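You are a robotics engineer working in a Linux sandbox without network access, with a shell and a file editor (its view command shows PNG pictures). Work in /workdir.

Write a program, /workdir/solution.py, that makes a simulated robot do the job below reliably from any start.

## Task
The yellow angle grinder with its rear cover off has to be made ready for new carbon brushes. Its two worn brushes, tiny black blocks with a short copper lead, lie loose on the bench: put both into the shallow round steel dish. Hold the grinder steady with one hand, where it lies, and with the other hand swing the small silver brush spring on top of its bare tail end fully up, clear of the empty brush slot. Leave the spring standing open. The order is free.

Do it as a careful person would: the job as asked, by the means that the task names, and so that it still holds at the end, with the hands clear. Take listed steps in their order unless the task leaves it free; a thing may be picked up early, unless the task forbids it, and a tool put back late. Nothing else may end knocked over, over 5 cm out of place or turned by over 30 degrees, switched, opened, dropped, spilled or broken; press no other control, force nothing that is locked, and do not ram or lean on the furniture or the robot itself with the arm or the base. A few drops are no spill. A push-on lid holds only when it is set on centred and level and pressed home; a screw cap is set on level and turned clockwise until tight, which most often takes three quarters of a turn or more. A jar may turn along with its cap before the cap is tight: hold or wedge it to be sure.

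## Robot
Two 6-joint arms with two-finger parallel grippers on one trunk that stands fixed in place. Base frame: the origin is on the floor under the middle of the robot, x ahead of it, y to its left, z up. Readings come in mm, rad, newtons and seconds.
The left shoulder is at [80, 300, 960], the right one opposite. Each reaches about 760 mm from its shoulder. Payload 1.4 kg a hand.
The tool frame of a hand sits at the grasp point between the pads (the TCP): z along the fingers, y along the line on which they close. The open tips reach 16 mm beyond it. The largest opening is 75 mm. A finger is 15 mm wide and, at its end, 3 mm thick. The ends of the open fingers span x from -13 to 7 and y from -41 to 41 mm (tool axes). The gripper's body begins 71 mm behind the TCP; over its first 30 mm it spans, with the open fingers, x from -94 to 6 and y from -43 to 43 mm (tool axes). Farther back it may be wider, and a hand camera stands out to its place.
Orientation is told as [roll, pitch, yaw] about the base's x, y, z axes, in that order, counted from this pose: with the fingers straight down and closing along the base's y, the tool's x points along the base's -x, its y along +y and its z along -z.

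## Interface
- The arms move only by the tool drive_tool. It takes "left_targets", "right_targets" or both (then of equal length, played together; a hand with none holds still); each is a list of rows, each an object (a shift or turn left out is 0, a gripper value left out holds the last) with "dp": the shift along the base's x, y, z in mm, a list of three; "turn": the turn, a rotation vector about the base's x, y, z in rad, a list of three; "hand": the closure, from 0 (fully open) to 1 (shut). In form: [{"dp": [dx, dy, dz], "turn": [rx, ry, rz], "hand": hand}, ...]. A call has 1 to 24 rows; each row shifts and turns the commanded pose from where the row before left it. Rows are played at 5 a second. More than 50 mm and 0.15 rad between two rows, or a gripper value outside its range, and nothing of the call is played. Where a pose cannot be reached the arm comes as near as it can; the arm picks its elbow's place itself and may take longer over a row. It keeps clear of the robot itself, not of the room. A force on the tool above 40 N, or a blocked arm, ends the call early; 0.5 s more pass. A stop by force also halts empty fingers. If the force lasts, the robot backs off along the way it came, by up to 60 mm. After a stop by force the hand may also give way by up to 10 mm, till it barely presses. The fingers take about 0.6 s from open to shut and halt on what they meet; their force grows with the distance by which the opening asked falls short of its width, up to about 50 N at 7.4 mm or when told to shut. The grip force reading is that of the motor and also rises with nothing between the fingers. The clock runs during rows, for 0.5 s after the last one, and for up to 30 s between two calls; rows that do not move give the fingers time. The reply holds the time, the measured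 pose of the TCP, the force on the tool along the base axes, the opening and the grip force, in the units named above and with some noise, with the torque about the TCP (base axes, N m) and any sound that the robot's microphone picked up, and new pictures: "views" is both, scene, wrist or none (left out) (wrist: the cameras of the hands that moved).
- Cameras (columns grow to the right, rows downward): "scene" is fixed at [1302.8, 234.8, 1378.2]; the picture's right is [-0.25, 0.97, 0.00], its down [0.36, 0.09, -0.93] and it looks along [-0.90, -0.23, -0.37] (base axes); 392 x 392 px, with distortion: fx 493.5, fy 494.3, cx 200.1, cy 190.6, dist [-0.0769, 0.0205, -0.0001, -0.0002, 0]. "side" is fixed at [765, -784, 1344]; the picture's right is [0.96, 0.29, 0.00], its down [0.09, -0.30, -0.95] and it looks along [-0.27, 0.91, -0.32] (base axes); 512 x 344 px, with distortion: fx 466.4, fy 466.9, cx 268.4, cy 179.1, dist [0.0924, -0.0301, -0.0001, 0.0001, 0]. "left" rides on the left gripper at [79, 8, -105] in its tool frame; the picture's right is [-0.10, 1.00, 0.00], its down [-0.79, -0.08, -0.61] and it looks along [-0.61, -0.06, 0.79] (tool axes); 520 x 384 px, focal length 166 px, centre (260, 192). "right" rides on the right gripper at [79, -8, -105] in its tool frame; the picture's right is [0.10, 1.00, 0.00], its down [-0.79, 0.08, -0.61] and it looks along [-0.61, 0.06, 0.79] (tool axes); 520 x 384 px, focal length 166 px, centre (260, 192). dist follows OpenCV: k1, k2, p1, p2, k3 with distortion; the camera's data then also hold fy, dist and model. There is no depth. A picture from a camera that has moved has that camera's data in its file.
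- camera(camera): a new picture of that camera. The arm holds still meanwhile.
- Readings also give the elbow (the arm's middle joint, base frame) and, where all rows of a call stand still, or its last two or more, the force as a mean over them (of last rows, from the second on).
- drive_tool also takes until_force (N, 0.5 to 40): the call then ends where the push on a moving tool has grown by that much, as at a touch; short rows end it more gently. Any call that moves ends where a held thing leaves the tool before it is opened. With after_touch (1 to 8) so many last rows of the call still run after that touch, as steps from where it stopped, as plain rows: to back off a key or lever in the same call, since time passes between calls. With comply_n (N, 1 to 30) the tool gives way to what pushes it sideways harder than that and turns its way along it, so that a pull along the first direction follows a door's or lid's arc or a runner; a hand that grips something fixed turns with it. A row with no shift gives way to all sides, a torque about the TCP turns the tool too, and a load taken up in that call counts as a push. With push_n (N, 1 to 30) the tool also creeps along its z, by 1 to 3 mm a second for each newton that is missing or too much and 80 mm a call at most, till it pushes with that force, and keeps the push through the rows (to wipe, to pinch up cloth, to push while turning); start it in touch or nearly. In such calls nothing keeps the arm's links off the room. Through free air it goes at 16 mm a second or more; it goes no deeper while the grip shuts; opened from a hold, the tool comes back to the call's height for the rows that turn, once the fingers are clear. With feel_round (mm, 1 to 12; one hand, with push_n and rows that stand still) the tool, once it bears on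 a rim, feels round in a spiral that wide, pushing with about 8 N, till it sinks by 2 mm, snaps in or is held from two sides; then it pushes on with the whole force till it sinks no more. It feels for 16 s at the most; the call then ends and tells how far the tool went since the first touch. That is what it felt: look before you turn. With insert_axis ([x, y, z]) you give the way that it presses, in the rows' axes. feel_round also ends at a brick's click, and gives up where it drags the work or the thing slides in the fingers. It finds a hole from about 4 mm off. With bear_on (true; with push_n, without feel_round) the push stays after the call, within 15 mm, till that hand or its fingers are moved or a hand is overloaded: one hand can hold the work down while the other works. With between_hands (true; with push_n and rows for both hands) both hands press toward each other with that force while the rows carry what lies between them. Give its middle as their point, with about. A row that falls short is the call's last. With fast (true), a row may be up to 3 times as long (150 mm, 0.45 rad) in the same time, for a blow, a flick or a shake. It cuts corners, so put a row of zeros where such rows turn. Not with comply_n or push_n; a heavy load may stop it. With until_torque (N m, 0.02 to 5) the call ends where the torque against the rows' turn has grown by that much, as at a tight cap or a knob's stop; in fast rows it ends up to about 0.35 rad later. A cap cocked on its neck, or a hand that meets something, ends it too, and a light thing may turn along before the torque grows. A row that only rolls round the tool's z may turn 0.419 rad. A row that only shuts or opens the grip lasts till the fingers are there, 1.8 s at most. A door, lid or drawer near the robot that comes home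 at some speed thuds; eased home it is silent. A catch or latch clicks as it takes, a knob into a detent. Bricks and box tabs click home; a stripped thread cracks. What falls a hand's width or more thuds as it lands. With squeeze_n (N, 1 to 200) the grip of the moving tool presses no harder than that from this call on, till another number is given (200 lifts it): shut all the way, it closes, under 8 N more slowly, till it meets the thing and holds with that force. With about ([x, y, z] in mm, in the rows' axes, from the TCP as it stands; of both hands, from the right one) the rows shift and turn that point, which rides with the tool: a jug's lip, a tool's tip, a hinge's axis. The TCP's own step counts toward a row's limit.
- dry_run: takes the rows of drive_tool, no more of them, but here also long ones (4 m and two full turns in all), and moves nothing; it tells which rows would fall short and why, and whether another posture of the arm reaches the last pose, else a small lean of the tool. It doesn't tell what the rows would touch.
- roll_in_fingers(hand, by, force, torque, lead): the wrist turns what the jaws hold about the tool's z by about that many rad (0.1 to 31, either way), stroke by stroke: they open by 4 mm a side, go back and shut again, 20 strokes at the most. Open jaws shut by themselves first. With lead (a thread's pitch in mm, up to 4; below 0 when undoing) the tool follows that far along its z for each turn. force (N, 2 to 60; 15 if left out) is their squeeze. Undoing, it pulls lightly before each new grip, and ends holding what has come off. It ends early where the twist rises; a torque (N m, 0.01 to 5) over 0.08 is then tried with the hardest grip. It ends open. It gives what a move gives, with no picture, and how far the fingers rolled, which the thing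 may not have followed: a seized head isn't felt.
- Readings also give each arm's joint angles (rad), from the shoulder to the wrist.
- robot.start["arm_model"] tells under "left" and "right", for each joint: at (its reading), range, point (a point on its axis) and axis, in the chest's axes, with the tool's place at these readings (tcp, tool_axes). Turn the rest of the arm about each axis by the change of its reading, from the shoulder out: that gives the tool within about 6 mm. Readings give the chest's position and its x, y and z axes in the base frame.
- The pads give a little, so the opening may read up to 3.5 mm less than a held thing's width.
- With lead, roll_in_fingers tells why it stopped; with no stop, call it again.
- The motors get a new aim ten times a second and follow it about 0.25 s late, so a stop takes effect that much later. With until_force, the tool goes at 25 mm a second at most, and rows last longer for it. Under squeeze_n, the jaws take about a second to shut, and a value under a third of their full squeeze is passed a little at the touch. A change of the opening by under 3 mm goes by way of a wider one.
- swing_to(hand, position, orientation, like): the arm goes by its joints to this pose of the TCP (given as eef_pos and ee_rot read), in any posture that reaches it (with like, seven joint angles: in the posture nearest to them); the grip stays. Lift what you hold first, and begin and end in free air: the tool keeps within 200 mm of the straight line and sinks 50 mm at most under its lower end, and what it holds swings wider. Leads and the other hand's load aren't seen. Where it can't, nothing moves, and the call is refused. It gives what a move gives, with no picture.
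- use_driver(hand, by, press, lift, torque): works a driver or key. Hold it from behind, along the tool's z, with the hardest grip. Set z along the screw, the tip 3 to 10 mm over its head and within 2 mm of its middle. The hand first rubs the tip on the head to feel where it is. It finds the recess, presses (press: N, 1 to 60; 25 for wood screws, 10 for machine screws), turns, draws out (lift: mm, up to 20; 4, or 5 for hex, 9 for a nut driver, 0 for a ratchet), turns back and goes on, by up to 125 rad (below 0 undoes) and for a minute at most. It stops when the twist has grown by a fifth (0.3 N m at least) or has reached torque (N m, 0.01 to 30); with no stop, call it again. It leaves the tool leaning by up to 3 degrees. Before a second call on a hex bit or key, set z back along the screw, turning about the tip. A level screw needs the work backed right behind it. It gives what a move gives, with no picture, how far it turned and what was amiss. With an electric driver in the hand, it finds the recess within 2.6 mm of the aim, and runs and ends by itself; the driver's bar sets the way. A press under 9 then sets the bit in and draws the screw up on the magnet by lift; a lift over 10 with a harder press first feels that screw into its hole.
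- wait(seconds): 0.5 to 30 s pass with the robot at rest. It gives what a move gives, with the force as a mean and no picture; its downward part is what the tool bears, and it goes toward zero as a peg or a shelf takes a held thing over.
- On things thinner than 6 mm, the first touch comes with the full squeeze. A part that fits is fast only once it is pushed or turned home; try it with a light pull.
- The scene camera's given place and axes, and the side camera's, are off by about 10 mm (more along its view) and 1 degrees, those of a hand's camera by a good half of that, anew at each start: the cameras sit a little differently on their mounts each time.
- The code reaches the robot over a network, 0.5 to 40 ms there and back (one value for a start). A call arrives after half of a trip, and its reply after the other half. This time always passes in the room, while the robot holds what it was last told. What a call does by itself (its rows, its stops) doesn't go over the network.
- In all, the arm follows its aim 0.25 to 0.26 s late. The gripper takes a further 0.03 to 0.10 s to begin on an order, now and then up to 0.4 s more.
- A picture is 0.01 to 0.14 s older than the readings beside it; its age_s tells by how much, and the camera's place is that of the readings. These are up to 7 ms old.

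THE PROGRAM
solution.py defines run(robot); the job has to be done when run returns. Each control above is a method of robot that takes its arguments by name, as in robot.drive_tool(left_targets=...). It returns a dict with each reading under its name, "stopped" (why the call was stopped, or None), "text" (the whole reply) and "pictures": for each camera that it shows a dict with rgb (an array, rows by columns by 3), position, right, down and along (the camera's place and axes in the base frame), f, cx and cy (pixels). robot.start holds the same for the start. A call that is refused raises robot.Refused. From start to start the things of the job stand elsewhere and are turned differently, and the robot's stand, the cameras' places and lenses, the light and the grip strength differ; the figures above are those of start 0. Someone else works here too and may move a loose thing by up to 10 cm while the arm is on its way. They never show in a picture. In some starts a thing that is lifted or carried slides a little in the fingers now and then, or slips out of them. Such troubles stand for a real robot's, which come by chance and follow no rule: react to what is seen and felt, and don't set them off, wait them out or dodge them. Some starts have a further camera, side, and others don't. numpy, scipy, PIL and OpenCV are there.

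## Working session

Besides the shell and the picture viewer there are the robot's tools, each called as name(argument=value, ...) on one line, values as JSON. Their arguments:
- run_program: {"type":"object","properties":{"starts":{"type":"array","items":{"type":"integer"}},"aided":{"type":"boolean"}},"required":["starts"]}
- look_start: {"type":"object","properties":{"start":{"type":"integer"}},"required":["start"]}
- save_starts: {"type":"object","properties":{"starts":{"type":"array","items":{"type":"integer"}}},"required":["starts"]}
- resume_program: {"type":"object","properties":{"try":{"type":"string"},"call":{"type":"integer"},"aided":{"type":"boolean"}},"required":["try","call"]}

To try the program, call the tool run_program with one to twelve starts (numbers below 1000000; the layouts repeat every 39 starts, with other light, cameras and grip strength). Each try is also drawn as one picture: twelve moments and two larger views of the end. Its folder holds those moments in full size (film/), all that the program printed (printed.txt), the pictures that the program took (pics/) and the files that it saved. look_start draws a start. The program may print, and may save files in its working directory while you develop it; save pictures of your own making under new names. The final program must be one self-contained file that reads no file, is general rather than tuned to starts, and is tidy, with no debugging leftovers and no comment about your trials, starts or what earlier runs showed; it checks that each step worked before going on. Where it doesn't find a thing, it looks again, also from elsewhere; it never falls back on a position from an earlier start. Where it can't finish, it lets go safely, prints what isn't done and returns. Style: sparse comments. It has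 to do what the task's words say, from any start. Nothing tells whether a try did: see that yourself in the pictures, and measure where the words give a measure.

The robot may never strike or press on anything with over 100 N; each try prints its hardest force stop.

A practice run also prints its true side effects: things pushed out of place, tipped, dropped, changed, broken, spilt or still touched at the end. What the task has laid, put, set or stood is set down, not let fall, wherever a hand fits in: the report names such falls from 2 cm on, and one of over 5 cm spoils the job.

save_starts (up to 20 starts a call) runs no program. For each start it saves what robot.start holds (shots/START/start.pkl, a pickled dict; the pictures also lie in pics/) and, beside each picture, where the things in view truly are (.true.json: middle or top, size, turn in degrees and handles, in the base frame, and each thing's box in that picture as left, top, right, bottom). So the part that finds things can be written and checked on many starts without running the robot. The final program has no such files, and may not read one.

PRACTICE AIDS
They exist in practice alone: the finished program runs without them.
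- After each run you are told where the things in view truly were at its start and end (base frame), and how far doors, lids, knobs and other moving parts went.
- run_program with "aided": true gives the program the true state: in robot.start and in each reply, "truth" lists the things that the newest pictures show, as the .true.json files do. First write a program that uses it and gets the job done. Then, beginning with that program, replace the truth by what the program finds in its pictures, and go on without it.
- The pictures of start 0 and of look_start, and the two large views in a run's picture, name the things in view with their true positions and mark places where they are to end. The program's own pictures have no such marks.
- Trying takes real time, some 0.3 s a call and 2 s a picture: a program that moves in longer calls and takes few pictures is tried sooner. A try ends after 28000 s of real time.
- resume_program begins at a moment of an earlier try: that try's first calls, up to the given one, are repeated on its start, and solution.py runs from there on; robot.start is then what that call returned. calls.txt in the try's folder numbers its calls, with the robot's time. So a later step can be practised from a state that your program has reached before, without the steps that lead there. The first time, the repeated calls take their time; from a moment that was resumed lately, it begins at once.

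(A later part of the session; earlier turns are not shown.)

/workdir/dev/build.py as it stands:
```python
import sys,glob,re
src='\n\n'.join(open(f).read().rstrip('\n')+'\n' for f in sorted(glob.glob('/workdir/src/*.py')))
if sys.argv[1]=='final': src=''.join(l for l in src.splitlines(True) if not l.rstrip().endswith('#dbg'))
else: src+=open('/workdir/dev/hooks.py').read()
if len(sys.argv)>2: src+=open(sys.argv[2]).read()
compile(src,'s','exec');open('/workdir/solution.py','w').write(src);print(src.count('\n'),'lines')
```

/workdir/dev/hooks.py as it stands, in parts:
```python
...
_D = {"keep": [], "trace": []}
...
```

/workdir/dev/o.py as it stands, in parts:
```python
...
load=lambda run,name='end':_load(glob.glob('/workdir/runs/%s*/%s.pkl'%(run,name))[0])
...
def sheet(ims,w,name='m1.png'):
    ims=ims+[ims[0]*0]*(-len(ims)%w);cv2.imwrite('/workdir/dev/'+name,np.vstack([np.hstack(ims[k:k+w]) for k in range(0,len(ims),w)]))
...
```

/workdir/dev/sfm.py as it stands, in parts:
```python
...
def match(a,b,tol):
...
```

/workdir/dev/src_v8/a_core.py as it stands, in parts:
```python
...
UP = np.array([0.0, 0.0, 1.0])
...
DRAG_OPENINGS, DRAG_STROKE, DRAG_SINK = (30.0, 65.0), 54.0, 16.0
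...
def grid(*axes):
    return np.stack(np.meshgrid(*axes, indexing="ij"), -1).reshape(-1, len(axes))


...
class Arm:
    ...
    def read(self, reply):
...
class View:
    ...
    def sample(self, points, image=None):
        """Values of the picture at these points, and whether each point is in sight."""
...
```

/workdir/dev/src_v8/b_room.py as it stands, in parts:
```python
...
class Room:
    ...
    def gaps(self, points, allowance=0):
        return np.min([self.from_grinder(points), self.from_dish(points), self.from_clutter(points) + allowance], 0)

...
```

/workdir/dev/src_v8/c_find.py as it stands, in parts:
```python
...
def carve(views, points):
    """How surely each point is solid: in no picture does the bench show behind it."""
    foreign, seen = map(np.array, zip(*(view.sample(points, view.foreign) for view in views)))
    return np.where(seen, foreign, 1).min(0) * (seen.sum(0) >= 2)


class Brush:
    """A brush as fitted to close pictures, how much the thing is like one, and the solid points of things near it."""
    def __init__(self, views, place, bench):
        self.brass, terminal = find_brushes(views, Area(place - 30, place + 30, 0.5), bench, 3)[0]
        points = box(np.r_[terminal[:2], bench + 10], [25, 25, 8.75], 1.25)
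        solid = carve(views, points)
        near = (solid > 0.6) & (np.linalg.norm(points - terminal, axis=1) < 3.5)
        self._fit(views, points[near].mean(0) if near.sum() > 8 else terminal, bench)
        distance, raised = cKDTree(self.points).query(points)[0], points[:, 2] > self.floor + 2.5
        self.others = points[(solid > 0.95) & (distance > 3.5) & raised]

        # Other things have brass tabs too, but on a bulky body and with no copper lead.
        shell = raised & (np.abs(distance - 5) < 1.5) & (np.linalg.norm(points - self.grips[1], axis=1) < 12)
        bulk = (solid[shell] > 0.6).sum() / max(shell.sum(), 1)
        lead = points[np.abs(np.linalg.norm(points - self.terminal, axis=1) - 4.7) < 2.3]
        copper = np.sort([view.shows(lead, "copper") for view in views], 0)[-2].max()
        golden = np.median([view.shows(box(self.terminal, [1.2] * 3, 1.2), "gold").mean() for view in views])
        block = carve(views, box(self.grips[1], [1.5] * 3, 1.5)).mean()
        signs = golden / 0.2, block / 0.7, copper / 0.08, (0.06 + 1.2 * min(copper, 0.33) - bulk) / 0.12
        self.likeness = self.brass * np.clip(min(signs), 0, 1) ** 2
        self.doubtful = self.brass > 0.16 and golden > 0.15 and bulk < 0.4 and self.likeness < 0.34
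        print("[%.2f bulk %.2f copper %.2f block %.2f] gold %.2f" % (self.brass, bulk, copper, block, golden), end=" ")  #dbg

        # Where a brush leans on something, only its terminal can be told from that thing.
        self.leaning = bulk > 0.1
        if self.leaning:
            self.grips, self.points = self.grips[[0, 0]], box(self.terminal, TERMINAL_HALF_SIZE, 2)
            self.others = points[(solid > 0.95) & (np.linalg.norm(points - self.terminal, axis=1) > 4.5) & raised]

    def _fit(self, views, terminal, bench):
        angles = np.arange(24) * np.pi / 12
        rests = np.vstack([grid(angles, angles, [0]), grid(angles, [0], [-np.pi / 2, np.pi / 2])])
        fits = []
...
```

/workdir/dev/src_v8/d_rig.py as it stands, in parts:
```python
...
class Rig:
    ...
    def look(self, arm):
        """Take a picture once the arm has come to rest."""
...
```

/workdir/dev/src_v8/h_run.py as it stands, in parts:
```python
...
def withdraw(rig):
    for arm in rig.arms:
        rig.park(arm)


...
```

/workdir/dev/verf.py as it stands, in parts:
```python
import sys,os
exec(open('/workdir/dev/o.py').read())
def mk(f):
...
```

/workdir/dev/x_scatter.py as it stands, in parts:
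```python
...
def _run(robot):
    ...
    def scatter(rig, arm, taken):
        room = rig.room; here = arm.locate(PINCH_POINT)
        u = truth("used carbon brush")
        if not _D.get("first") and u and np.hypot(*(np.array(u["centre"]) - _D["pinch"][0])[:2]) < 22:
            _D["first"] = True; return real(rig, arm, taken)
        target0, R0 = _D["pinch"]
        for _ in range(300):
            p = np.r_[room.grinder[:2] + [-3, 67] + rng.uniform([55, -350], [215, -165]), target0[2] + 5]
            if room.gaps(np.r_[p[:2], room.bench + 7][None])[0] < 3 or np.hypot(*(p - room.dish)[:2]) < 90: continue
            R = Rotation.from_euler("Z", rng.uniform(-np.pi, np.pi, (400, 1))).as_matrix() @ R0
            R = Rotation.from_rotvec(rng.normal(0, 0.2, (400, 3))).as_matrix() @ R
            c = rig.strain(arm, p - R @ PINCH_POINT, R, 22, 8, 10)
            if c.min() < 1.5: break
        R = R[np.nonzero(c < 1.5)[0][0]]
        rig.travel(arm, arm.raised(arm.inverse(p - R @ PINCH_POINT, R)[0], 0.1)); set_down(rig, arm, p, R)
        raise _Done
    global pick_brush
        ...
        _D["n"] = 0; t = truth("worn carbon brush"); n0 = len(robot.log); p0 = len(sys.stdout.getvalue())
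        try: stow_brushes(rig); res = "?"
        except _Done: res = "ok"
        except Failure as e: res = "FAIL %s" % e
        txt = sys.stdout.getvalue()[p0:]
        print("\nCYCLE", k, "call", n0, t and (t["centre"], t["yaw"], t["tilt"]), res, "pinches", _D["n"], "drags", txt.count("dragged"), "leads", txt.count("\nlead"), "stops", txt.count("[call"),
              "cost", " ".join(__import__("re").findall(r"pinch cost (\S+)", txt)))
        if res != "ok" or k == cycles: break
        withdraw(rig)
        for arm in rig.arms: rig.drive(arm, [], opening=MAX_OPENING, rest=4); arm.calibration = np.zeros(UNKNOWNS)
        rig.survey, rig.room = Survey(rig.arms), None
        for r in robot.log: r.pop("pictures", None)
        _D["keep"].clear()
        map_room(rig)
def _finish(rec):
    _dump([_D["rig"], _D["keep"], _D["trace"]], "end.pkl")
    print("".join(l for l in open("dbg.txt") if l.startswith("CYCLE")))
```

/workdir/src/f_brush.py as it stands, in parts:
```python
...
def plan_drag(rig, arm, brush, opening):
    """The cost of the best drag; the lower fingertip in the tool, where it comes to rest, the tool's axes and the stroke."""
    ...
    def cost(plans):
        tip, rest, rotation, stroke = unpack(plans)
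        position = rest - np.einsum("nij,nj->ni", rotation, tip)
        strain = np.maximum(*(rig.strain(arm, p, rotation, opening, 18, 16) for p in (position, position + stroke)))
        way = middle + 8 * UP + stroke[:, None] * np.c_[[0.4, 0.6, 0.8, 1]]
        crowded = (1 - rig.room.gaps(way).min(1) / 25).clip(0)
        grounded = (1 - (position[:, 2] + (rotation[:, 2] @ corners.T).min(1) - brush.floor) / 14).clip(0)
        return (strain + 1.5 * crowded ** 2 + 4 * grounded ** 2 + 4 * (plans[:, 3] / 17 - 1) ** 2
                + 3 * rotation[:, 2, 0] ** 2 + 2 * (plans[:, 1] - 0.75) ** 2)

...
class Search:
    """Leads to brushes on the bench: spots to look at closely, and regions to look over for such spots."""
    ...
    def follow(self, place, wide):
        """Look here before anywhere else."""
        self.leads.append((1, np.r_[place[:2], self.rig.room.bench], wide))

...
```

```bash
cd /workdir; grep -v "^$" runs/088_start369/dbg.txt | cut -c1-215 | sed -n 12,100p
```

```text
sight [-0.   0.1 -0.2] 1.23 [-0.2 -0.2 -0.4] 1.30 [0.  0.1 0.3] [-0.2 -0.3  0.3] shut 4.3 lifted 4.3
down [ 0.3  0.1 -2. ] 4.3
CYCLE 0 call 1 ([606.0, -124.0, 927.0], -56.0, 0) ok pinches 2 drags 0 leads 3 stops 0 cost 0.01 0.00
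map 921.7268356179759 [670.   28.  962.7] 0.6625196290791533 [532.5  65.7 976.2   0. ] 0.49572021001864014
lead 0.27 [611. -41. 927.] False right 3 dish [ 2. -2.  0.] 0.49 [0.50 bulk 0.05 copper 0.15 block 0.99] gold 0.42 close 0.50 [ 1.7 -0.6 -0.8] w [293.   0. -90.]
<brush0 call 194>
pinch cost 0.08 lean 0.80 tilt -0.00 open 21 bend 1.11 gap 13.8 [-4.1 -6.8  8.1] others 10
sight [0.1 0.3 0.7] 1.53 [-0.6  2.3  1.6] 0.95 [ 0.2 -0.5 -0.6] [ 0.8 -0.8  0.2] shut 5.3 lifted 5.3
down [-0.5 -0.3 -0.1] 5.3
CYCLE 1 call 180 ([613.0, -38.0, 925.0], -15.0, 58) ok pinches 1 drags 0 leads 1 stops 0 cost 0.08
map 921.9171952738509 [672.   30.  962.9] 0.6712700254048094 [533.5  67.4 976.5   0. ] 0.4905544125967632
lead 0.37 [692. 316. 931.] False left 3 dish  0.07 [0.43 bulk 0.46 copper 0.05 block 1.00] gold 0.49 close 0.00 [-0.6 -1.  -0.8] u [258.   0. -90.]
lead 0.22 [678. 335. 931.] False left 3 dish  0.08 [0.61 bulk 0.61 copper 0.07 block 1.00] gold 0.43 close 0.00 [ 3.9 20.6  1.8] u [81.  0.  0.]
lead 0.18 [ 720. -100.  922.] True right 4 dish [-2. -6.  4.] 0.58 
lead 0.37 [ 727. -137.  927.] False right 3 dish  0.30 [0.38 bulk 0.26 copper 0.21 block 0.93] gold 0.43 [0.37 bulk 0.21 copper 0.30 block 0.93] gold 0.44 close 0.37 [ 1.8 -0.3 -2.5] w [83.  0. 90.]
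<brush0 call 346>
pinch cost 0.53 lean 0.94 tilt -0.32 open 12 bend 0.47 gap 2.5 [5.3 0.2 2.6] others 107
drag cost 0.22 open 30 reach 688 [-0.54, 0.99, 1.57, 16.87] bend 0.78 gap 21.5 height 1.0
drag cost 0.28 open 65 reach 688 [-0.55, 1.03, 1.59, 16.75] bend 0.74 gap 32.5 height 1.0
sight [-0.6 -1.   0.7] 1.78 over [-2.3  2.7  8.7] on [-1.9 -0.1 -1.3] 4 dragged [-46.6   2.5  -1. ] [8.1 1.8 1.8] [ 0.8  0.2  1.1  4.2 -0.1  0.1]
lead 1.00 [ 708. -131.  922.] False right 3 dish [-2. -4.  2.] 0.31 [0.25 bulk 0.51 copper 0.03 block 0.98] gold -0.07 [0.18 bulk 0.02 copper 0.03 block 0.38] gold -0.07 close 0.00 [ 12.5 -17.7  13.3] w [13.  0.  0.
lead 0.26 [ 708. -131.  922.] True right 4 dish [ 0. -6.  2.] 0.49 
lead 0.30 [ 687. -136.  928.] False right 3 dish [ 2. -2. -2.] 0.37 [0.37 bulk 0.00 copper 0.11 block 0.92] gold 0.31 close 0.37 [ 0.9  1.1 -4. ] w [85.  0. 90.]
<brush1 call 412>
pinch cost 0.25 lean 0.83 tilt 0.18 open 17 bend 0.57 gap 9.9 [1.  9.4 8.5] others 75
drag cost 0.00 open 30 reach 639 [0.28, 0.78, -1.58, 16.92] bend 0.88 gap 50.2 height 1.9
drag cost 0.02 open 65 reach 639 [-0.37, 0.83, 1.59, 17.02] bend 0.86 gap 48.2 height 1.0
sight [ 0.1 -0.7 -0.6] 1.83 over [ 0.9 -4.8  6.8] on [-2.8 -1.6  0.8] 4 dragged [-48.3 -20.5   1.1] [6.3 2.4 1.9] [-0.2  0.4  1.1  3.9  0.2  0.7]
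lead 1.00 [ 670. -146.  922.] False right 3 dish  0.24 [0.40 bulk 0.00 copper 0.09 block 0.00] gold 0.00 [0.45 bulk 0.00 copper 0.26 block 1.00] gold 0.42 close 0.45 [-29.8  -8.9   1.9] w [86.  0. 90.]
<brush2 call 451>
pinch cost 0.06 lean 0.69 tilt 0.00 open 19 bend 0.85 gap 16.5 [ 3.6 -0.3  1. ] others 28
sight [ 0.2 -0.2  0.3] 1.18 [ 0.3 -0.1  0.8] 1.04 [-1.1 -0.7 -0.2] [-0.7  0.5  0.3] shut 3.4 lifted 3.4
down [-0.7  0.7 -1.9] 3.4
CYCLE 2 call 279 ([729.0, -139.0, 923.0], 82.0, 93) ok pinches 1 drags 2 leads 8 stops 0 cost 0.53 0.25 0.06
map 922.1478966148777 [670.   28.  965.1] 0.6431026518348781 [531.9  66.6 976.6   0. ] 0.4913867198690904
lead 0.33 [ 666. -211.  927.] False right 3 dish  0.10 [0.49 bulk 0.04 copper 0.14 block 0.96] gold 0.33 close 0.49 [-0.4  0.1 -2.2] w [162.   0.  90.]
<brush0 call 553>
pinch cost 0.18 lean 0.71 tilt 0.01 open 22 bend 0.63 gap 10.0 [3.5 3.8 0.9] others 104
drag cost 0.00 open 30 reach 615 [-0.22, 0.78, -1.59, 17.01] bend 0.88 gap 42.8 height 1.0
drag cost 0.01 open 65 reach 615 [-0.16, 0.82, -1.59, 17.02] bend 0.86 gap 48.3 height 1.0
sight [-1.9 -0.7 -1.7] 0.15 over [-1.3  8.3  9.1] on [-3.6  0.2 -1.8] 4 dragged [-54.8  -3.3  -0.4] [7.3 0.5 2.5] [ 0.3  0.2  1.3  2.8 -0.6  0.8]
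lead 1.00 [ 644. -209.  922.] False right 3 dish  0.10 [0.27 bulk 0.14 copper 0.24 block 0.98] gold 0.25 [0.38 bulk 0.22 copper 0.27 block 0.99] gold 0.40 close 0.38 [-25.2  -6.5   4.8] w [103.   0.  90.]
<brush1 call 590>
pinch cost 0.17 lean 0.53 tilt 0.06 open 12 bend 0.64 gap 15.1 [ 4.8 -0.8  1.9] others 598
sight [-0.4 -2.8 -0.3] 1.12 [ 1.1 -2.8  2.2] 0.81 [-0.7 -0.  -1. ] [-0.6  0.  -1.2] shut 0.0 lifted 11.8
lead 1.00 [ 619. -216.  922.] False right 3 dish  0.11 [0.37 bulk 0.14 copper 0.21 block 1.00] gold 0.37 close 0.37 [-2.2 -1.6  3.1] w [164.   0.  90.]
<brush2 call 629>
pinch cost 0.75 lean 0.59 tilt -0.06 open 12 bend 0.60 gap 27.7 [ 9.1 -7.   4.7] others 659
drag cost 0.36 open 30 reach 563 [-0.15, 0.69, -1.48, 17.1] bend 1.19 gap 14.6 height 1.0
drag cost 0.33 open 65 reach 563 [-0.14, 0.77, -1.5, 16.86] bend 1.23 gap 19.0 height 1.0
sight [ 0.7 -1.4 -0.6] 1.35 over [-2.1  2.6  4.4] on [-3.5 -0.7  0.1] 3 dragged [-54.3  -8.1   0.7] [6.5 0.7 1.9] [0.5 0.2 1.2 2.5 0.2 0.8]
lead 1.00 [ 595. -217.  922.] False right 3 dish  0.30 [0.41 bulk 0.14 copper 0.25 block 0.98] gold 0.26 [0.48 bulk 0.06 copper 0.27 block 0.98] gold 0.41 close 0.48 [-22.4  -9.7   3.3] w [178.   0.  90.]
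<brush3 call 667>
pinch cost 0.36 lean 0.79 tilt -0.18 open 15 bend 1.14 gap 14.8 [12.6  4.  -6.8] others 1417
drag cost 1.09 open 30 reach 523 [-0.5, 0.88, -1.43, 16.4] bend 1.51 gap 10.0 height 1.0
drag cost 1.05 open 65 reach 523 [-0.49, 0.95, -1.48, 15.39] bend 1.54 gap 13.2 height 1.0
sight [ 1.1  3.9 -2.1] 2.49 [0.5 0.3 1. ] 2.40 [ 0.5 -1.   0.4] [-0.7  0.1 -0.5] shut 3.9 lifted 3.9
down [-0.5  1.  -1.7] 4.0
CYCLE 3 call 541 ([674.0, -215.0, 923.0], 158.0, 93) ok pinches 2 drags 2 leads 4 stops 0 cost 0.18 0.17 0.75 0.36
map 922.1647985210476 [670.   30.  963.2] 0.6614548342273934 [532.6  66.3 976.6   0. ] 0.4965178891404237
lead 0.36 [691. 316. 932.] False left 3 dish  0.16 [0.48 bulk 0.22 copper 0.05 block 0.61] gold 0.48 [0.50 bulk 0.23 copper 0.05 block 0.56] gold 0.53 close 0.00 [ 1.  -4.2  0.1] w [202.   0. -90.]
lead 0.30 [ 616. -171.  929.] False right 3 dish  0.22 [0.40 bulk 0.44 copper 0.23 block 0.97] gold 0.20 close 0.00 [ 2.8 -3.8 -1.2] u [19.  0. 90.]
lead 0.22 [676. 336. 932.] False left 3 dish  0.12 [0.65 bulk 0.73 copper 0.06 block 1.00] gold 0.42 close 0.00 [ 4.9 18.7  1.3] u [74.  0.  0.]
lead 0.18 [ 720. -100.  922.] True right 4 dish [ 0. -6.  2.] 0.62 
lead 0.18 [805. -73. 927.] False right 3 dish [ 0. -6.  2.] 0.41 [0.23 bulk 0.31 copper 0.02 block 0.83] gold -0.08 close 0.00 [-0.9 -0.7  0.6] w [245.   0.   0.]
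lead 0.18 [ 550. -100.  922.] True left 4 dish [-2. -2.  0.] 0.51 
lead 0.19 [490. -34. 926.] False left 3 dish [-4. -2. -2.] 0.33 [0.23 bulk 0.10 copper 0.03 block 0.86] gold -0.07 close 0.00 [-2.1  3.5 -1. ] w [159.   0.  90.]
lead 0.18 [835. -70. 927.] False right 3 dish [ 2. -8.  0.] 0.50 [0.23 bulk 0.25 copper 0.02 block 0.93] gold -0.08 close 0.00 [ 0.4  1.3 -3.1] w [261.   0. -90.]
lead 0.17 [ 618. -173.  926.] False right 3 dish [-2. -6.  0.] 0.48 [0.41 bulk 0.32 copper 0.24 block 0.75] gold 0.09 close 0.03 [-2.8  2.5 -0.8] w [127.  15.   0.]
lead 0.17 [720. 240. 922.] True left 4 dish  0.07 
lead 0.23 [690. 317. 929.] False left 3 dish  0.11 [0.58 bulk 0.48 copper 0.03 block 0.79] gold 0.52 close 0.00 [-0.7 -1.8 -0.2] u [255.   0. -90.]
lead 0.22 [665. 295. 924.] False left 3 dish  0.12 [0.50 bulk 0.45 copper 0.03 block 0.95] gold 0.48 close 0.00 [24.5 19.5  4.5] w [358.   0.  90.]
lead 0.15 [720. 410. 922.] True left 4 dish  0.08 
lead 0.14 [ 720. -440.  922.] True right 4 dish  0.03 
lead 0.18 [ 732. -387.  938.] False right 3 dish  0.05 [0.26 bulk 0.78 copper 0.06 block 1.00] gold 0.12 close 0.00 [ -0.5  15.3 -10.4] u [63.  0. 90.]
CYCLE 4 call 769 ([626.0, -173.0, 923.0], 170.0, 93) FAIL no further brush is to be seen pinches 0 drags 0 leads 15 stops 0 cost 
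```

View /workdir/runs/088_start369/film.png

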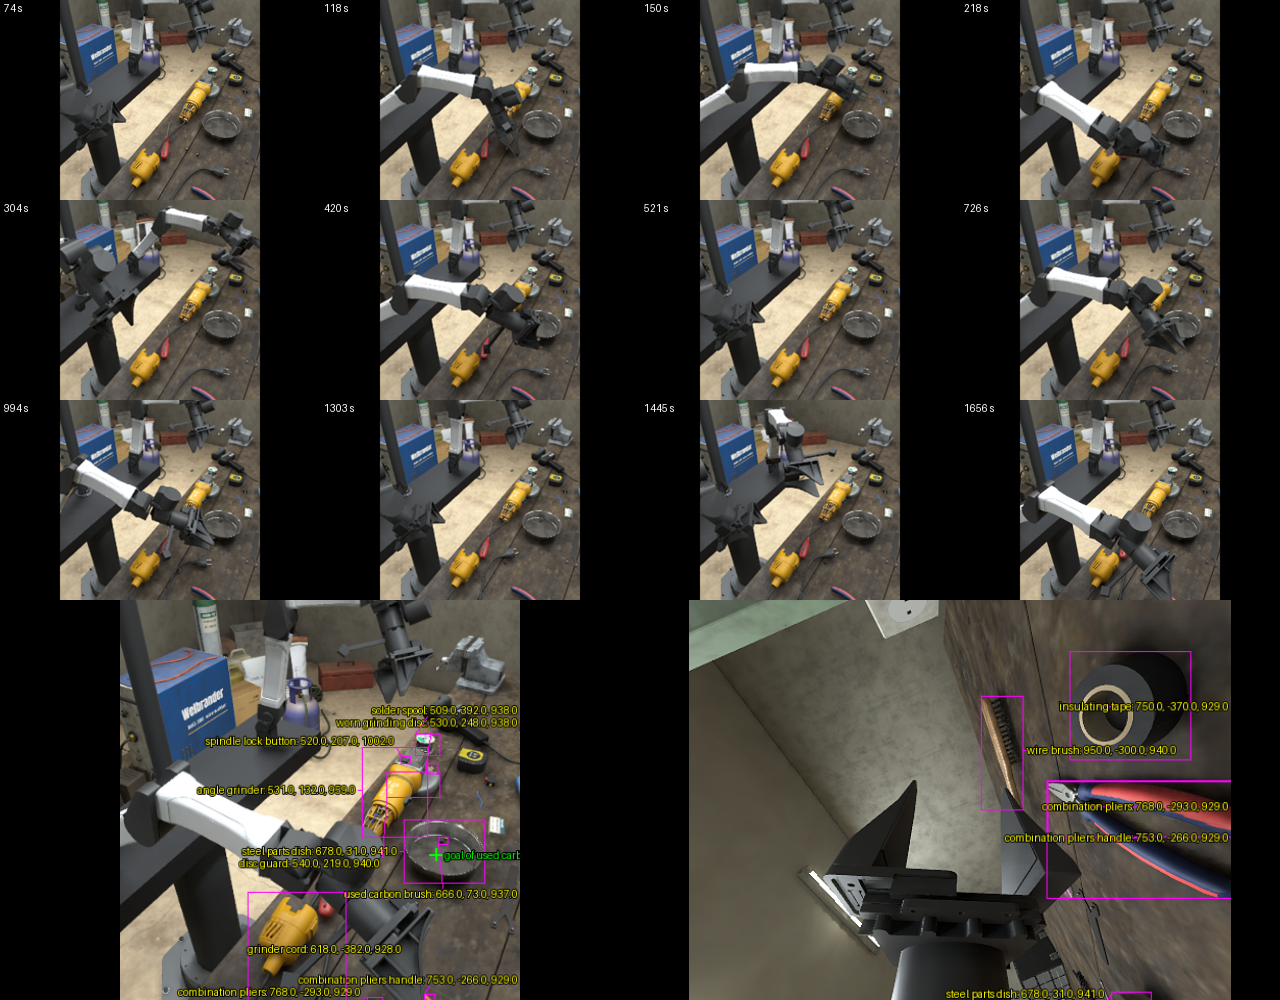

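```bash
cd /workdir; sed -n '/^class View/,/^class Survey/p' src/a_core.py; cat dev/o.py
```

```text
class View:
    """A picture of a hand camera and the place it was taken from."""

    def __init__(self, arm, picture):
        self.arm, self.rgb, self.f, self.centre = arm, picture["rgb"], arm.focal, arm.centre
        self.q, self.opening, self.errors = arm.q + arm.play, arm.opening, arm.errors(arm.q)
        self.play = np.zeros(6)
        self.place()
        self.free = arm.free_mask(arm.opening)
        self.light = np.log(self.rgb.astype(np.float32).mean(2) + 10)

    def yellow(self):
        red, green, blue = cv2.split(self.rgb.astype(np.float32))
        return np.clip((np.minimum(red, 1.4 * green) - blue) / (red + 25) * 4 - 1.2, 0, 1)

    def contrast(self):
        """For each material, how much more like it each pixel is than its surroundings."""
        ratio = np.log((self.rgb + np.float32(10)) / (cv2.medianBlur(self.rgb, 41) + np.float32(10)))
        return {name: (ratio @ np.float32(weights)).clip(*limits) for name, (weights, limits) in MATERIALS.items()}

    def foreign(self):
        """How surely each pixel shows something other than the bench around it."""
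        small = cv2.resize(self.rgb, None, fx=0.25, fy=0.25, interpolation=cv2.INTER_AREA)
        bench = cv2.resize(cv2.medianBlur(small, 25), self.rgb.shape[1::-1])
        ratio = np.log((cv2.GaussianBlur(self.rgb.astype(np.float32), (0, 0), 0.6) + 4) / (bench + 4.0))
        blue, bright = ratio[..., 2] - ratio[..., 0], ratio.mean(2)
        sign = np.max([blue / 0.16, -blue / 0.35, np.abs(bright) / 0.8], 0).clip(0, 1)
        return ndimage.grey_closing(sign.astype(np.float32), 3)

    def place(self):
        """Update the pose; return its derivatives by the joints' play and by the calibration."""
        arm = self.arm
        self.tool_position, self.tool_rotation, points, axes = arm.forward(self.q + self.errors @ arm.calibration + self.play)
        place, lens = arm.lens()
        self.position = self.tool_position + self.tool_rotation @ place
        self.rotation = self.tool_rotation @ lens
        by_joint = np.vstack([np.cross(axes, self.position - points).T, axes.T])
        by_calibration = by_joint @ self.errors
        by_calibration[:3, 12:15], by_calibration[3:, 15:18] = self.tool_rotation, self.rotation
        return by_joint, by_calibration

    def project(self, points):
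        local = (points - self.position) @ self.rotation
        depth = np.maximum(local[..., 2:], 1e-3)
        return local[..., :2] / depth * self.f + self.centre

    def rays(self, pixels):
        plane = (pixels - self.centre) / self.f
        return unit(np.concatenate([plane, np.ones_like(plane[..., :1])], -1) @ self.rotation.T)

    def sample(self, points, image=None):
        """Values of the picture at these points, and whether each point is in sight."""
        pixels = self.project(points).astype(np.float32)
        flat = pixels.reshape(-1, 2)
        padded = np.pad(flat, ((0, -len(flat) % 1024), (0, 0))).reshape(-1, 1024, 2)
        image = self.rgb if image is None else image
        values = cv2.remap(image, padded, None, cv2.INTER_LINEAR, borderMode=cv2.BORDER_REPLICATE)
        seen = cv2.remap(self.free, padded, None, cv2.INTER_LINEAR).ravel()[:len(flat)] == 255
        values = values.reshape((-1,) + image.shape[2:])[:len(flat)]
        return values.reshape(pixels.shape[:-1] + image.shape[2:]), seen.reshape(pixels.shape[:-1])

    def shows(self, points, material):
        return np.multiply(*self.sample(points, self.contrast[material]))

    def on_plane(self, image, area, height):
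        """The picture as it falls on a level area (rows along x), and where that area is in sight."""
        (x, y), step = area.corner, area.step
        to_room = np.array([[0, step, x], [step, 0, y], [0, 0, height]]) - np.outer(self.position, UP)
        lens = np.array([[self.f, 0, self.centre[0]], [0, self.f, self.centre[1]], [0, 0, 1]])
        warp = lens @ self.rotation.T @ to_room
        values, free = (cv2.warpPerspective(i, warp, area.shape[::-1], flags=cv2.INTER_LINEAR | cv2.WARP_INVERSE_MAP)
                        for i in (image, self.free))
        rows, columns = np.ogrid[:area.shape[0], :area.shape[1]]
        return values, (free == 255) & (warp[2, 0] * columns + warp[2, 1] * rows + warp[2, 2] > 15)


class Area:
    """A grid of cells over the bench."""

    def __init__(self, low, high, step):
        self.corner, self.step = np.array(low[:2], float), step
        self.shape = tuple(int(n) + 1 for n in (np.array(high[:2]) - self.corner) / step)
        self.xy = self.corner + step * np.moveaxis(np.indices(self.shape), 0, -1)

    def distance(self, point):
        return np.hypot(self.xy[..., 0] - point[0], self.xy[..., 1] - point[1])

    def blur(self, image, size):
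        return cv2.GaussianBlur(np.asarray(image, np.float32), (0, 0), size / self.step)


class Survey:
import sys,glob,pickle,time,json
src='\n\n'.join(open(f).read() for f in sorted(glob.glob('/workdir/src/*.py')))+open('/workdir/dev/hooks.py').read()
exec(compile(src,'sol','exec'))
load=lambda run,name='end':_load(glob.glob('/workdir/runs/%s*/%s.pkl'%(run,name))[0])
def logs(run): return pickle.load(open(glob.glob('/workdir/runs/%s*/log.pkl'%run)[0],'rb'))
def crop(v,c,half=150,n=700,gamma=.7):
    z=unit(c-v.position);x=unit(np.cross(z,UP));y=np.cross(z,x);t=np.linspace(-half,half,n)
    im=cv2.remap(v.rgb,v.project(c+t[None,:,None]*x+t[:,None,None]*y).astype(np.float32),None,cv2.INTER_CUBIC)[:,:,::-1]
    def pr(Q):
        d=Q-v.position;d=d/(d@z)[:,None]*np.linalg.norm(c-v.position);return (np.c_[d@x,d@y]+half)/(2*half)*n
    return (255*(im/255)**gamma).astype(np.uint8),pr
def sheet(ims,w,name='m1.png'):
    ims=ims+[ims[0]*0]*(-len(ims)%w);cv2.imwrite('/workdir/dev/'+name,np.vstack([np.hstack(ims[k:k+w]) for k in range(0,len(ims),w)]))
def truths(s):
    T={}
    for f in glob.glob('/workdir/shots/%d/pics/*.true.json'%(s%39)):
        d=json.load(open(f));d=d if isinstance(d,list) else d.get('things',d)
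        for t in d: T[t['name']]=t
    return T
resume=_resume
```

```bash
cd /workdir; cat > dev/t_corr.py <<'EOF'
exec(open('/workdir/dev/o.py').read())
import io,contextlib
ims=[];cases=[]
for run,lim in (('088_start369',20),('085_start443',3),('085_start482',5),('085_start372',4),('086_start519',2),('086_start366',2)):
    rig,keep,_=load(run);n=0
    for k in keep:
        if len(k)==4 and k[2]>0.22 and n<lim:
            n+=1
            views,place,_l,term=k; bench=rig.room.bench
            if run.startswith('088') and n<3: bench=917.9
            with contextlib.redirect_stdout(io.StringIO()): b=Brush(views,term,bench)
            P=grid(np.arange(-70,71,2.),np.arange(-70,71,2.),[5.])+[*b.terminal[:2],b.floor]
            s=carve(views,P).reshape(71,71)
            rgb=np.median([v.sample(P)[0] for v in views],0).reshape(71,71,3)[...,::-1]
            im=(255*(rgb/255)**.6).astype(np.uint8); im[s>0.95]=(0,0,255); im[(s>0.7)&(s<=.95)]=(0,200,255)
            im=cv2.resize(im[::-1,::-1],(178,178),interpolation=cv2.INTER_NEAREST);cv2.putText(im,'%s %d'%(run[-3:],len(ims)),(2,12),0,.45,(255,255,255));ims.append(im)
sheet(ims,7)
EOF
python dev/t_corr.py
```

```text
(no output)
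```

View /workdir/dev/m1.png

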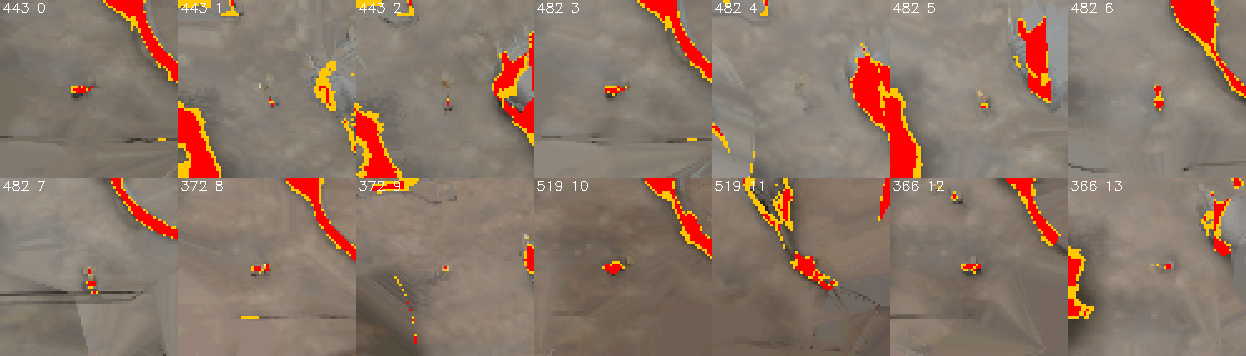

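```bash
cd /workdir; python - <<'EOF'
import glob,re,json,numpy as np
def truths(s):
    T={}
    for f in glob.glob('/workdir/shots/%d/pics/*.true.json'%(s%39)):
        for t in json.load(open(f))['things']: T[t['name']]=t
    return T
rows=[]
for f in sorted(glob.glob('runs/*/dbg.txt')):
    run=f.split('/')[1]; s=int(run.split('start')[1].split('_')[0]); T=truths(s); G=np.array(T['angle grinder']['centre'])
    for l in open(f):
        m=re.match(r'lead \S+ \[(.*?)\] False',l)
        if not m: continue
        a=re.findall(r'\[(\S+) bulk (\S+) copper (\S+) block (\S+)\] gold (\S+)',l); c=re.search(r'close (\S+) \[(.*?)\]',l)
        if not a or not c: continue
        p=np.array(m.group(1).split(),float)+np.array(c.group(2).split(),float)
        rows.append((run,(p-G)[:2].round(),np.array(a[-1],float),float(c.group(1))))
print(len(rows), sum(r[3]>.22 for r in rows))
print('rejected with copper>0.1')
for r in rows:
    if r[3]<=.22 and r[2][2]>0.1: print(*r)
print('accepted, outside region')
for r in rows:
    if r[3]>.22 and not (30<r[1][0]<240 and -360<r[1][1]<-160): print(*r)
A=np.array([r[2] for r in rows if r[3]>.22]);print(np.percentile(A,[0,2,10,50,90,98,100],axis=0).round(2))
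EOF
```

```text
217 143
rejected with copper>0.1
072_start326 [ 162. -380.] [0.4  0.56 0.67 1.   0.02] 0.0
072_start326 [ -21. -346.] [ 0.18  1.    0.17  1.   -0.06] 0.0
072_start334 [144. 166.] [0.31 0.08 0.23 0.93 0.14] 0.15
076_start360 [ 70. 283.] [0.34 0.73 0.13 0.99 0.03] 0.0
077_start365 [ 161. -383.] [0.47 0.71 0.73 1.   0.02] 0.0
077_start365 [ 160. -384.] [ 0.48  0.58  0.76  1.   -0.02] 0.0
077_start365 [ -17. -272.] [0.16 0.85 0.44 0.97 0.01] 0.0
077_start365 [ -16. -243.] [ 0.26  0.53  0.7   0.84 -0.02] 0.0
077_start404 [ 216. -238.] [0.18 0.04 0.31 0.95 0.04] 0.01
085_start482 [  98. -285.] [0.15 0.01 0.26 0.   0.45] 0.0
088_start369 [  88. -307.] [0.4  0.44 0.23 0.97 0.2 ] 0.0
088_start369 [  84. -302.] [0.41 0.32 0.24 0.75 0.09] 0.03
accepted, outside region
071_start350 [ 198. -159.] [0.54 0.12 0.24 0.99 0.17] 0.39
[[0.33 0.   0.11 0.59 0.17]
 [0.37 0.   0.14 0.89 0.29]
 [0.42 0.   0.17 0.94 0.36]
 [0.52 0.01 0.24 0.99 0.43]
 [0.67 0.05 0.32 1.   0.5 ]
 [0.73 0.21 0.39 1.   0.53]
 [0.76 0.35 0.59 1.   0.55]]
```

```bash
cd /workdir; python - <<'EOF'
def edit(p,*pairs):
    s=open(p).read()
    for a,b in pairs:
        assert s.count(a)==1,a
        s=s.replace(a,b)
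    open(p,'w').write(s)
edit('src/c_find.py',
("(0.06 + 1.2 * min(copper, 0.33) - bulk) / 0.12","(min(3 * copper - 0.06, 0.56) - bulk) / 0.12"),
('''            self.others = points[(solid > 0.95) & (np.linalg.norm(points - self.terminal, axis=1) > 4.5) & raised]
''','''            self.others = points[(solid > 0.95) & (np.linalg.norm(points - self.terminal, axis=1) > 4.5) & raised]

        wide = grid(np.arange(-70, 71, 2.5), np.arange(-70, 71, 2.5), [5]) + [*self.terminal[:2], self.floor]
        self.clutter = wide[(carve(views, wide) > 0.7) & (cKDTree(self.points[:, :2]).query(wide[:, :2])[0] > 5)]
'''))
edit('src/f_brush.py',
('''        grounded = (1 -''','''        along, aside = (way @ (brush.clutter - middle).T / DRAG_STROKE for way in (stroke, np.cross(stroke, UP)))
        swept = ((np.abs(aside) < 13) & (np.abs(along + plans[:, 3:] - DRAG_STROKE / 2 - 5) < DRAG_STROKE / 2 + 12)).sum(1)
        grounded = (1 -'''),
("return (strain + 1.5 * crowded ** 2 + 4 * grounded","return (strain + 1.5 * crowded ** 2 + 0.1 * swept + 4 * grounded"),
("(way @ (brush.clutter - middle).T / DRAG_STROKE for way in","(axis @ (brush.clutter - middle).T / DRAG_STROKE for axis in"),
)
EOF
sed -n '/^def plan_drag/,/^def drag_brush/p' src/f_brush.py
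cat > dev/t_drag.py <<'EOF'
exec(open('/workdir/dev/o.py').read())
import io,contextlib
for run,lim in (('085_start443',20),('085_start482',5),('085_start372',4),('086_start519',2),('086_start366',2)):
    rig,keep,_=load(run);n=0
    for k in keep:
        if len(k)==4 and k[2]>0.22 and n<lim:
            n+=1
            if n==1 or (run.endswith('443') and n not in (2,6,10)): continue
            views,place,_l,term=k; bench=rig.room.bench
            with contextlib.redirect_stdout(io.StringIO()): b=Brush(views,term,bench)
            print(run,b.terminal,len(b.clutter),b.leaning);t=time.time()
            for o in DRAG_OPENINGS: plan_drag(rig,rig.right,b,o)
            print(time.time()-t)
EOF
python dev/t_drag.py
```

```text
def plan_drag(rig, arm, brush, opening):
    """The cost of the best drag; the lower fingertip in the tool, where it comes to rest, the tool's axes and the stroke."""
    middle = np.r_[(brush.grips[1] + brush.points.mean(0))[:2] / 2, brush.floor]
    outline, corners = brush.points - middle, grid([-94, 6], [-43, 43], [-68])

    def unpack(plans):
        rotation, beyond = attitude(*plans[:, :3].T), plans[:, 3:]
        outward, slope = unit(rotation[:, :, 2] * [1, 1, 0]), np.tan((FINGER_LEVEL - plans[:, 1:2]).clip(0, 1))
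        height = (outline[:, 2] - slope * (beyond - outward @ outline.T).clip(0)).max(1).clip(1)
        tip = np.sign(rotation[:, 2, 1:2]) * [0, -opening / 2 - FINGERTIP_THICKNESS, 0] + TIP_END * UP
        return tip, middle + beyond * outward + np.outer(height, UP), rotation, -DRAG_STROKE * outward

    def cost(plans):
        tip, rest, rotation, stroke = unpack(plans)
        position = rest - np.einsum("nij,nj->ni", rotation, tip)
        strain = np.maximum(*(rig.strain(arm, p, rotation, opening, 18, 16) for p in (position, position + stroke)))
        way = middle + 8 * UP + stroke[:, None] * np.c_[[0.4, 0.6, 0.8, 1]]
        crowded = (1 - rig.room.gaps(way).min(1) / 25).clip(0)
        along, aside = (axis @ (brush.clutter - middle).T / DRAG_STROKE for axis in (stroke, np.cross(stroke, UP)))
        swept = ((np.abs(aside) < 13) & (np.abs(along + plans[:, 3:] - DRAG_STROKE / 2 - 5) < DRAG_STROKE / 2 + 12)).sum(1)
        grounded = (1 - (position[:, 2] + (rotation[:, 2] @ corners.T).min(1) - brush.floor) / 14).clip(0)
        return (strain + 1.5 * crowded ** 2 + 0.1 * swept + 4 * grounded ** 2 + 4 * (plans[:, 3] / 17 - 1) ** 2
                + 3 * rotation[:, 2, 0] ** 2 + 2 * (plans[:, 1] - 0.75) ** 2)

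    plans = np.c_[rig.angles(arm, middle, 8000), rig.rng.uniform(8, 17, 8000)]
    best, least = evolve(rig.rng, cost, plans, [0.12, 0.08, 0.15, 2])
    tip, rest, rotation, stroke = (part[0] for part in unpack(best))  #dbg
    position = rest - rotation @ tip  #dbg
    print("drag cost %.2f open %.0f reach %.0f" % (least, opening, arm.reach(middle)), (best[0] - [arm.azimuth(middle), 0, 0, 0]).round(2).tolist(), "bend %.2f" % arm.inverse(position, rotation)[0][2],  #dbg
          "gap %.1f height %.1f" % (np.minimum(*rig.clearances(arm, position, rotation, opening))[FINGER_SPHERES:].min(), rest[2] - brush.floor))  #dbg
    return least, [opening] + [part[0] for part in unpack(best)]


def drag_brush(rig, arm, brush, deeper, opening, tip, rest, rotation, stroke):
085_start443 [791.  -47.4 926. ] 344 False
drag cost 1.63 open 30 reach 767 [0.25, 1.28, -1.57, 11.97] bend 0.43 gap 11.5 height 12.3
drag cost 1.15 open 65 reach 767 [0.23, 1.4, -1.58, 14.66] bend 0.62 gap 13.0 height 12.5
1.9551079273223877
085_start443 [791.4 -48.5 917.9] 265 False
drag cost 2.52 open 30 reach 763 [0.25, 1.22, -1.57, 9.55] bend 0.43 gap 10.2 height 3.8
drag cost 1.06 open 65 reach 763 [0.24, 1.35, -1.57, 15.02] bend 0.59 gap 13.7 height 3.6
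1.9421510696411133
085_start443 [761.2 -61.  918. ] 378 False
drag cost 0.64 open 30 reach 730 [0.16, 1.07, -1.57, 15.81] bend 0.50 gap 23.3 height 4.7
drag cost 0.39 open 65 reach 730 [0.29, 1.16, -1.63, 16.68] bend 0.69 gap 27.1 height 5.0
2.054243803024292
085_start482 [790.8 -46.2 925.9] 264 False
drag cost 1.56 open 30 reach 767 [0.26, 1.27, -1.57, 12.02] bend 0.46 gap 11.7 height 12.3
drag cost 1.12 open 65 reach 767 [0.25, 1.39, -1.6, 15.11] bend 0.60 gap 13.6 height 12.5
1.9809346199035645
085_start482 [768.6 -56.5 917.5] 378 False
drag cost 0.74 open 30 reach 739 [0.15, 1.11, -1.58, 16.2] bend 0.46 gap 16.9 height 2.6
drag cost 0.47 open 65 reach 739 [0.25, 1.19, -1.62, 16.66] bend 0.66 gap 24.8 height 2.7
2.062455415725708
085_start482 [721.  -76.5 918.3] 216 False
drag cost 0.09 open 30 reach 688 [-0.39, 0.9, 1.55, 16.5] bend 0.70 gap 22.0 height 3.8
drag cost 0.21 open 65 reach 688 [-0.45, 0.98, 1.44, 16.65] bend 0.65 gap 23.5 height 4.4
2.2299139499664307
085_start482 [677.8 -98.9 918.7] 98 False
drag cost 0.37 open 30 reach 640 [-0.74, 0.84, 1.25, 16.99] bend 0.75 gap 15.4 height 1.0
drag cost 0.40 open 65 reach 640 [-0.72, 0.88, 1.3, 16.67] bend 0.72 gap 19.2 height 1.0
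2.348567247390747
085_start372 [788.2 -72.2 920.3] 75 False
drag cost 1.55 open 30 reach 760 [-0.31, 1.2, 1.57, 10.87] bend 0.56 gap 12.8 height 4.4
drag cost 0.76 open 65 reach 760 [-0.3, 1.32, 1.61, 15.1] bend 0.72 gap 15.1 height 4.2
1.8487942218780518
086_start519 [ 521.1 -139.1  931.3] 183 True
drag cost 2.38 open 30 reach 489 [-0.98, 0.75, -1.57, 17.07] bend 0.96 gap 34.7 height 5.3
drag cost 2.38 open 65 reach 489 [-0.98, 0.76, -1.56, 16.94] bend 0.89 gap 44.9 height 5.6
2.8808064460754395
086_start366 [ 705.4 -102.9  924.5] 192 False
drag cost 0.24 open 30 reach 675 [0.12, 0.99, 1.48, 16.1] bend 0.67 gap 15.8 height 6.6
drag cost 0.22 open 65 reach 675 [0.1, 1.04, 1.57, 16.48] bend 0.69 gap 19.9 height 7.1
1.9945220947265625
```

```bash
cd /workdir; python - <<'EOF'
p='dev/x_scatter.py'; s=open(p).read()
s=s.replace("target0[2] + 5]","target0[2] + 2]").replace("rng.normal(0, 0.2, (400, 3))","rng.normal(0, 0.06, (400, 3))")
s=s.replace('''        withdraw(rig)
''','''        for r in robot.log: r.pop("pictures", None)
        if k % 3 != 2:
            _D["hint"] = _D["placed"]; continue
        _D["hint"] = None
        withdraw(rig)
''')
s=s.replace("        raise _Done","        _D['placed'] = p; print('placed', p); rig.look(arm)\n        raise _Done")
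s=s.replace('''    import sys
''','''    import sys
    init = Search.__init__
    def init2(self, rig):
        if _D.get("hint") is None: return init(self, rig)
        spots_ = Search.add_spots; Search.add_spots = lambda *a: None
        init(self, rig); Search.add_spots = spots_; self.follow(_D["hint"], False)
    Search.__init__ = init2
''')
s=s.replace("if room.gaps(np.r_[p[:2], room.bench + 7][None])[0] < 3 or","if np.hypot(*(p[:2] - room.grinder[:2] - [-3, 67] - [135, -250])) > 115 or room.gaps(np.r_[p[:2], room.bench + 7][None])[0] < 3 or")
open(p,'w').write(s)
EOF
echo '["086_start369",60,2,8]' > dev/scatter.json; python dev/build.py dev dev/x_scatter.py
```

```text
1834 lines
```

resume_program(try="086_start369", call=60, aided=true)

```text
start 369: the program ran to its end; ended at 1229 s after 756 calls; force stops 0; side effects: none; picture: runs/089_start369/film.png
truly, at the start (base frame, mm): worn carbon brush middle [606.0, -124.0, 927.0], turned -56.0 degrees; steel parts dish middle [678.0, 31.0, 941.0], turned 101.0 degrees; used carbon brush middle [650.0, -126.0, 927.0], turned -90.0 degrees; angle grinder middle [531.0, 132.0, 959.0], turned 0.0 degrees; guard clamp lever middle [509.0, 271.0, 955.0], turned to -0.0 degrees (shut 0.0, open 70.0); solder spool middle [509.0, 392.0, 938.0], turned -90.0 degrees; rear cover middle [530.0, -291.0, 950.0], turned 1.0 degrees; worn grinding disc middle [530.0, 248.0, 938.0], turned -90.0 degrees; disc guard middle [540.0, 219.0, 940.0], turned to -0.0 degrees (shut -40.0, open 40.0); spindle lock button middle [520.0, 207.0, 1002.0], slid to -0.0 (shut 0.0, open 4.0); cover screw middle [519.0, -458.0, 923.0], turned -140.0 degrees; cross-head screwdriver middle [519.0, -113.0,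 928.0], turned -66.0 degrees; tape lock slider middle [599.0, 384.0, 937.0], slid to 0.0 (shut 0.0, open 6.0); tape hook middle [603.0, 398.0, 937.0], slid to -0.0 (shut 0.0, open 48.0); grinder switch middle [565.0, 121.0, 963.0], slid to -0.0 (shut 0.0, open 12.0); grinder cord middle [629.0, -381.0, 929.0]
truly, at the end (base frame, mm): worn carbon brush middle [619.0, -73.0, 925.0], turned 47.0 degrees; steel parts dish middle [678.0, 31.0, 941.0], turned 101.0 degrees; used carbon brush middle [673.0, 47.0, 941.0], turned -75.0 degrees; angle grinder middle [531.0, 132.0, 959.0], turned 0.0 degrees; upper brush spring middle [533.0, 59.0, 973.0], turned to 0.0 degrees (shut 0.0, open 80.0); solder offcut middle [576.0, -61.0, 921.0], turned -90.0 degrees; cross-head screwdriver middle [519.0, -112.0, 928.0], turned -67.0 degrees; spindle lock button middle [520.0, 207.0, 1002.0], slid to -0.0 (shut 0.0, open 4.0); grinder plug middle [740.0, -159.0, 933.0], turned -70.0 degrees; guard clamp lever middle [509.0, 271.0, 955.0], turned to -0.0 degrees (shut 0.0, open 70.0); worn grinding disc middle [530.0, 248.0, 938.0], turned -90.0 degrees; grinder switch middle [565.0, 121.0, 963.0], slid to -0.0 (shut 0.0, open 12.0); solder spool middle [509.0, 392.0, 938.0], turned -90.0 degrees; disc guard middle [540.0, 219.0, 940.0], turned to -0.0 degrees (shut -40.0, open 40.0); pin spanner middle [819.0, 7.0, 924.0], turned -84.0 degrees; rear cover middle [530.0, -290.0, 950.0], turned 2.0 degrees
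truly, parts that move: guard clamp lever turns from 0 (shut) to 70 (open) degrees: -0 at the start, -0 to -0 on the way, -0 at the end; disc guard turns from -40 (shut) to 40 (open) degrees: -0 at the start, -0 to -0 on the way, -0 at the end; spindle lock button slides from 0 (shut) to 4 (open) mm: -0 at the start, -0 to -0 on the way, -0 at the end; tape lock slider slides from 0 (shut) to 6 (open) mm: 0 at the start, 0 to 0 on the way, 0 at the end; tape hook slides from 0 (shut) to 48 (open) mm: -0 at the start, -0 to -0 on the way, -0 at the end; grinder switch slides from 0 (shut) to 12 (open) mm: -0 at the start, -0 to -0 on the way, -0 at the end; combination pliers handle turns from 0 (shut) to 32 (open) degrees: 0 at the start, 0 to 0 on the way, 0 at the end; upper brush spring turns from 0 (shut) to 80 (open) degrees: 0 at the start, 0 to 0 on the way, 0 at the end
drags 1 leads 17 pinches 14 shut 5.8 4.1 4.2 4.0 4.4 4.0 4.2 4.2 4.2 4.0 releases 10 hold  pushes  watch 
CYCLE 0 call 1 ([606.0, -124.0, 927.0], -56.0, 0) ok pinches 2 drags 0 leads 3 stops 0 cost 0.01 0.00
CYCLE 1 call 123 ([626.0, -161.0, 927.0], 15.0, 0) ok pinches 1 drags 0 leads 1 stops 0 cost 0.00
CYCLE 2 call 167 ([617.0, -84.0, 927.0], 44.0, 0) ok pinches 1 drags 0 leads 1 stops 0 cost 0.00
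CYCLE 3 call 271 ([613.0, -160.0, 927.0], -4.0, 0) ok pinches 1 drags 0 leads 2 stops 0 cost 0.00
CYCLE 4 call 321 ([662.0, -135.0, 927.0], 9.0, 0) ok pinches 1 drags 0 leads 1 stops 0 cost 0.01
CYCLE 5 call 361 ([618.0, -133.0, 927.0], 29.0, 0) ok pinches 1 drags 0 leads 1 stops 0 cost 0.00
CYCLE 6 call 458 ([649.0, -169.0, 927.0], 1.0, 0) ok pinches 1 drags 0 leads 2 stops 0 cost 0.00
CYCLE 7 call 522 ([653.0, -55.0, 925.0], 20.0, 58) ok pinches 1 drags 1 leads 2 stops 0 cost 0.14 0.05
CYCLE 8 call 607 ([607.0, -195.0, 925.0], -33.0, 58) ok pinches 4 drags 0 leads 4 stops 0 cost 0.02 0.02 0.07 0.04
```

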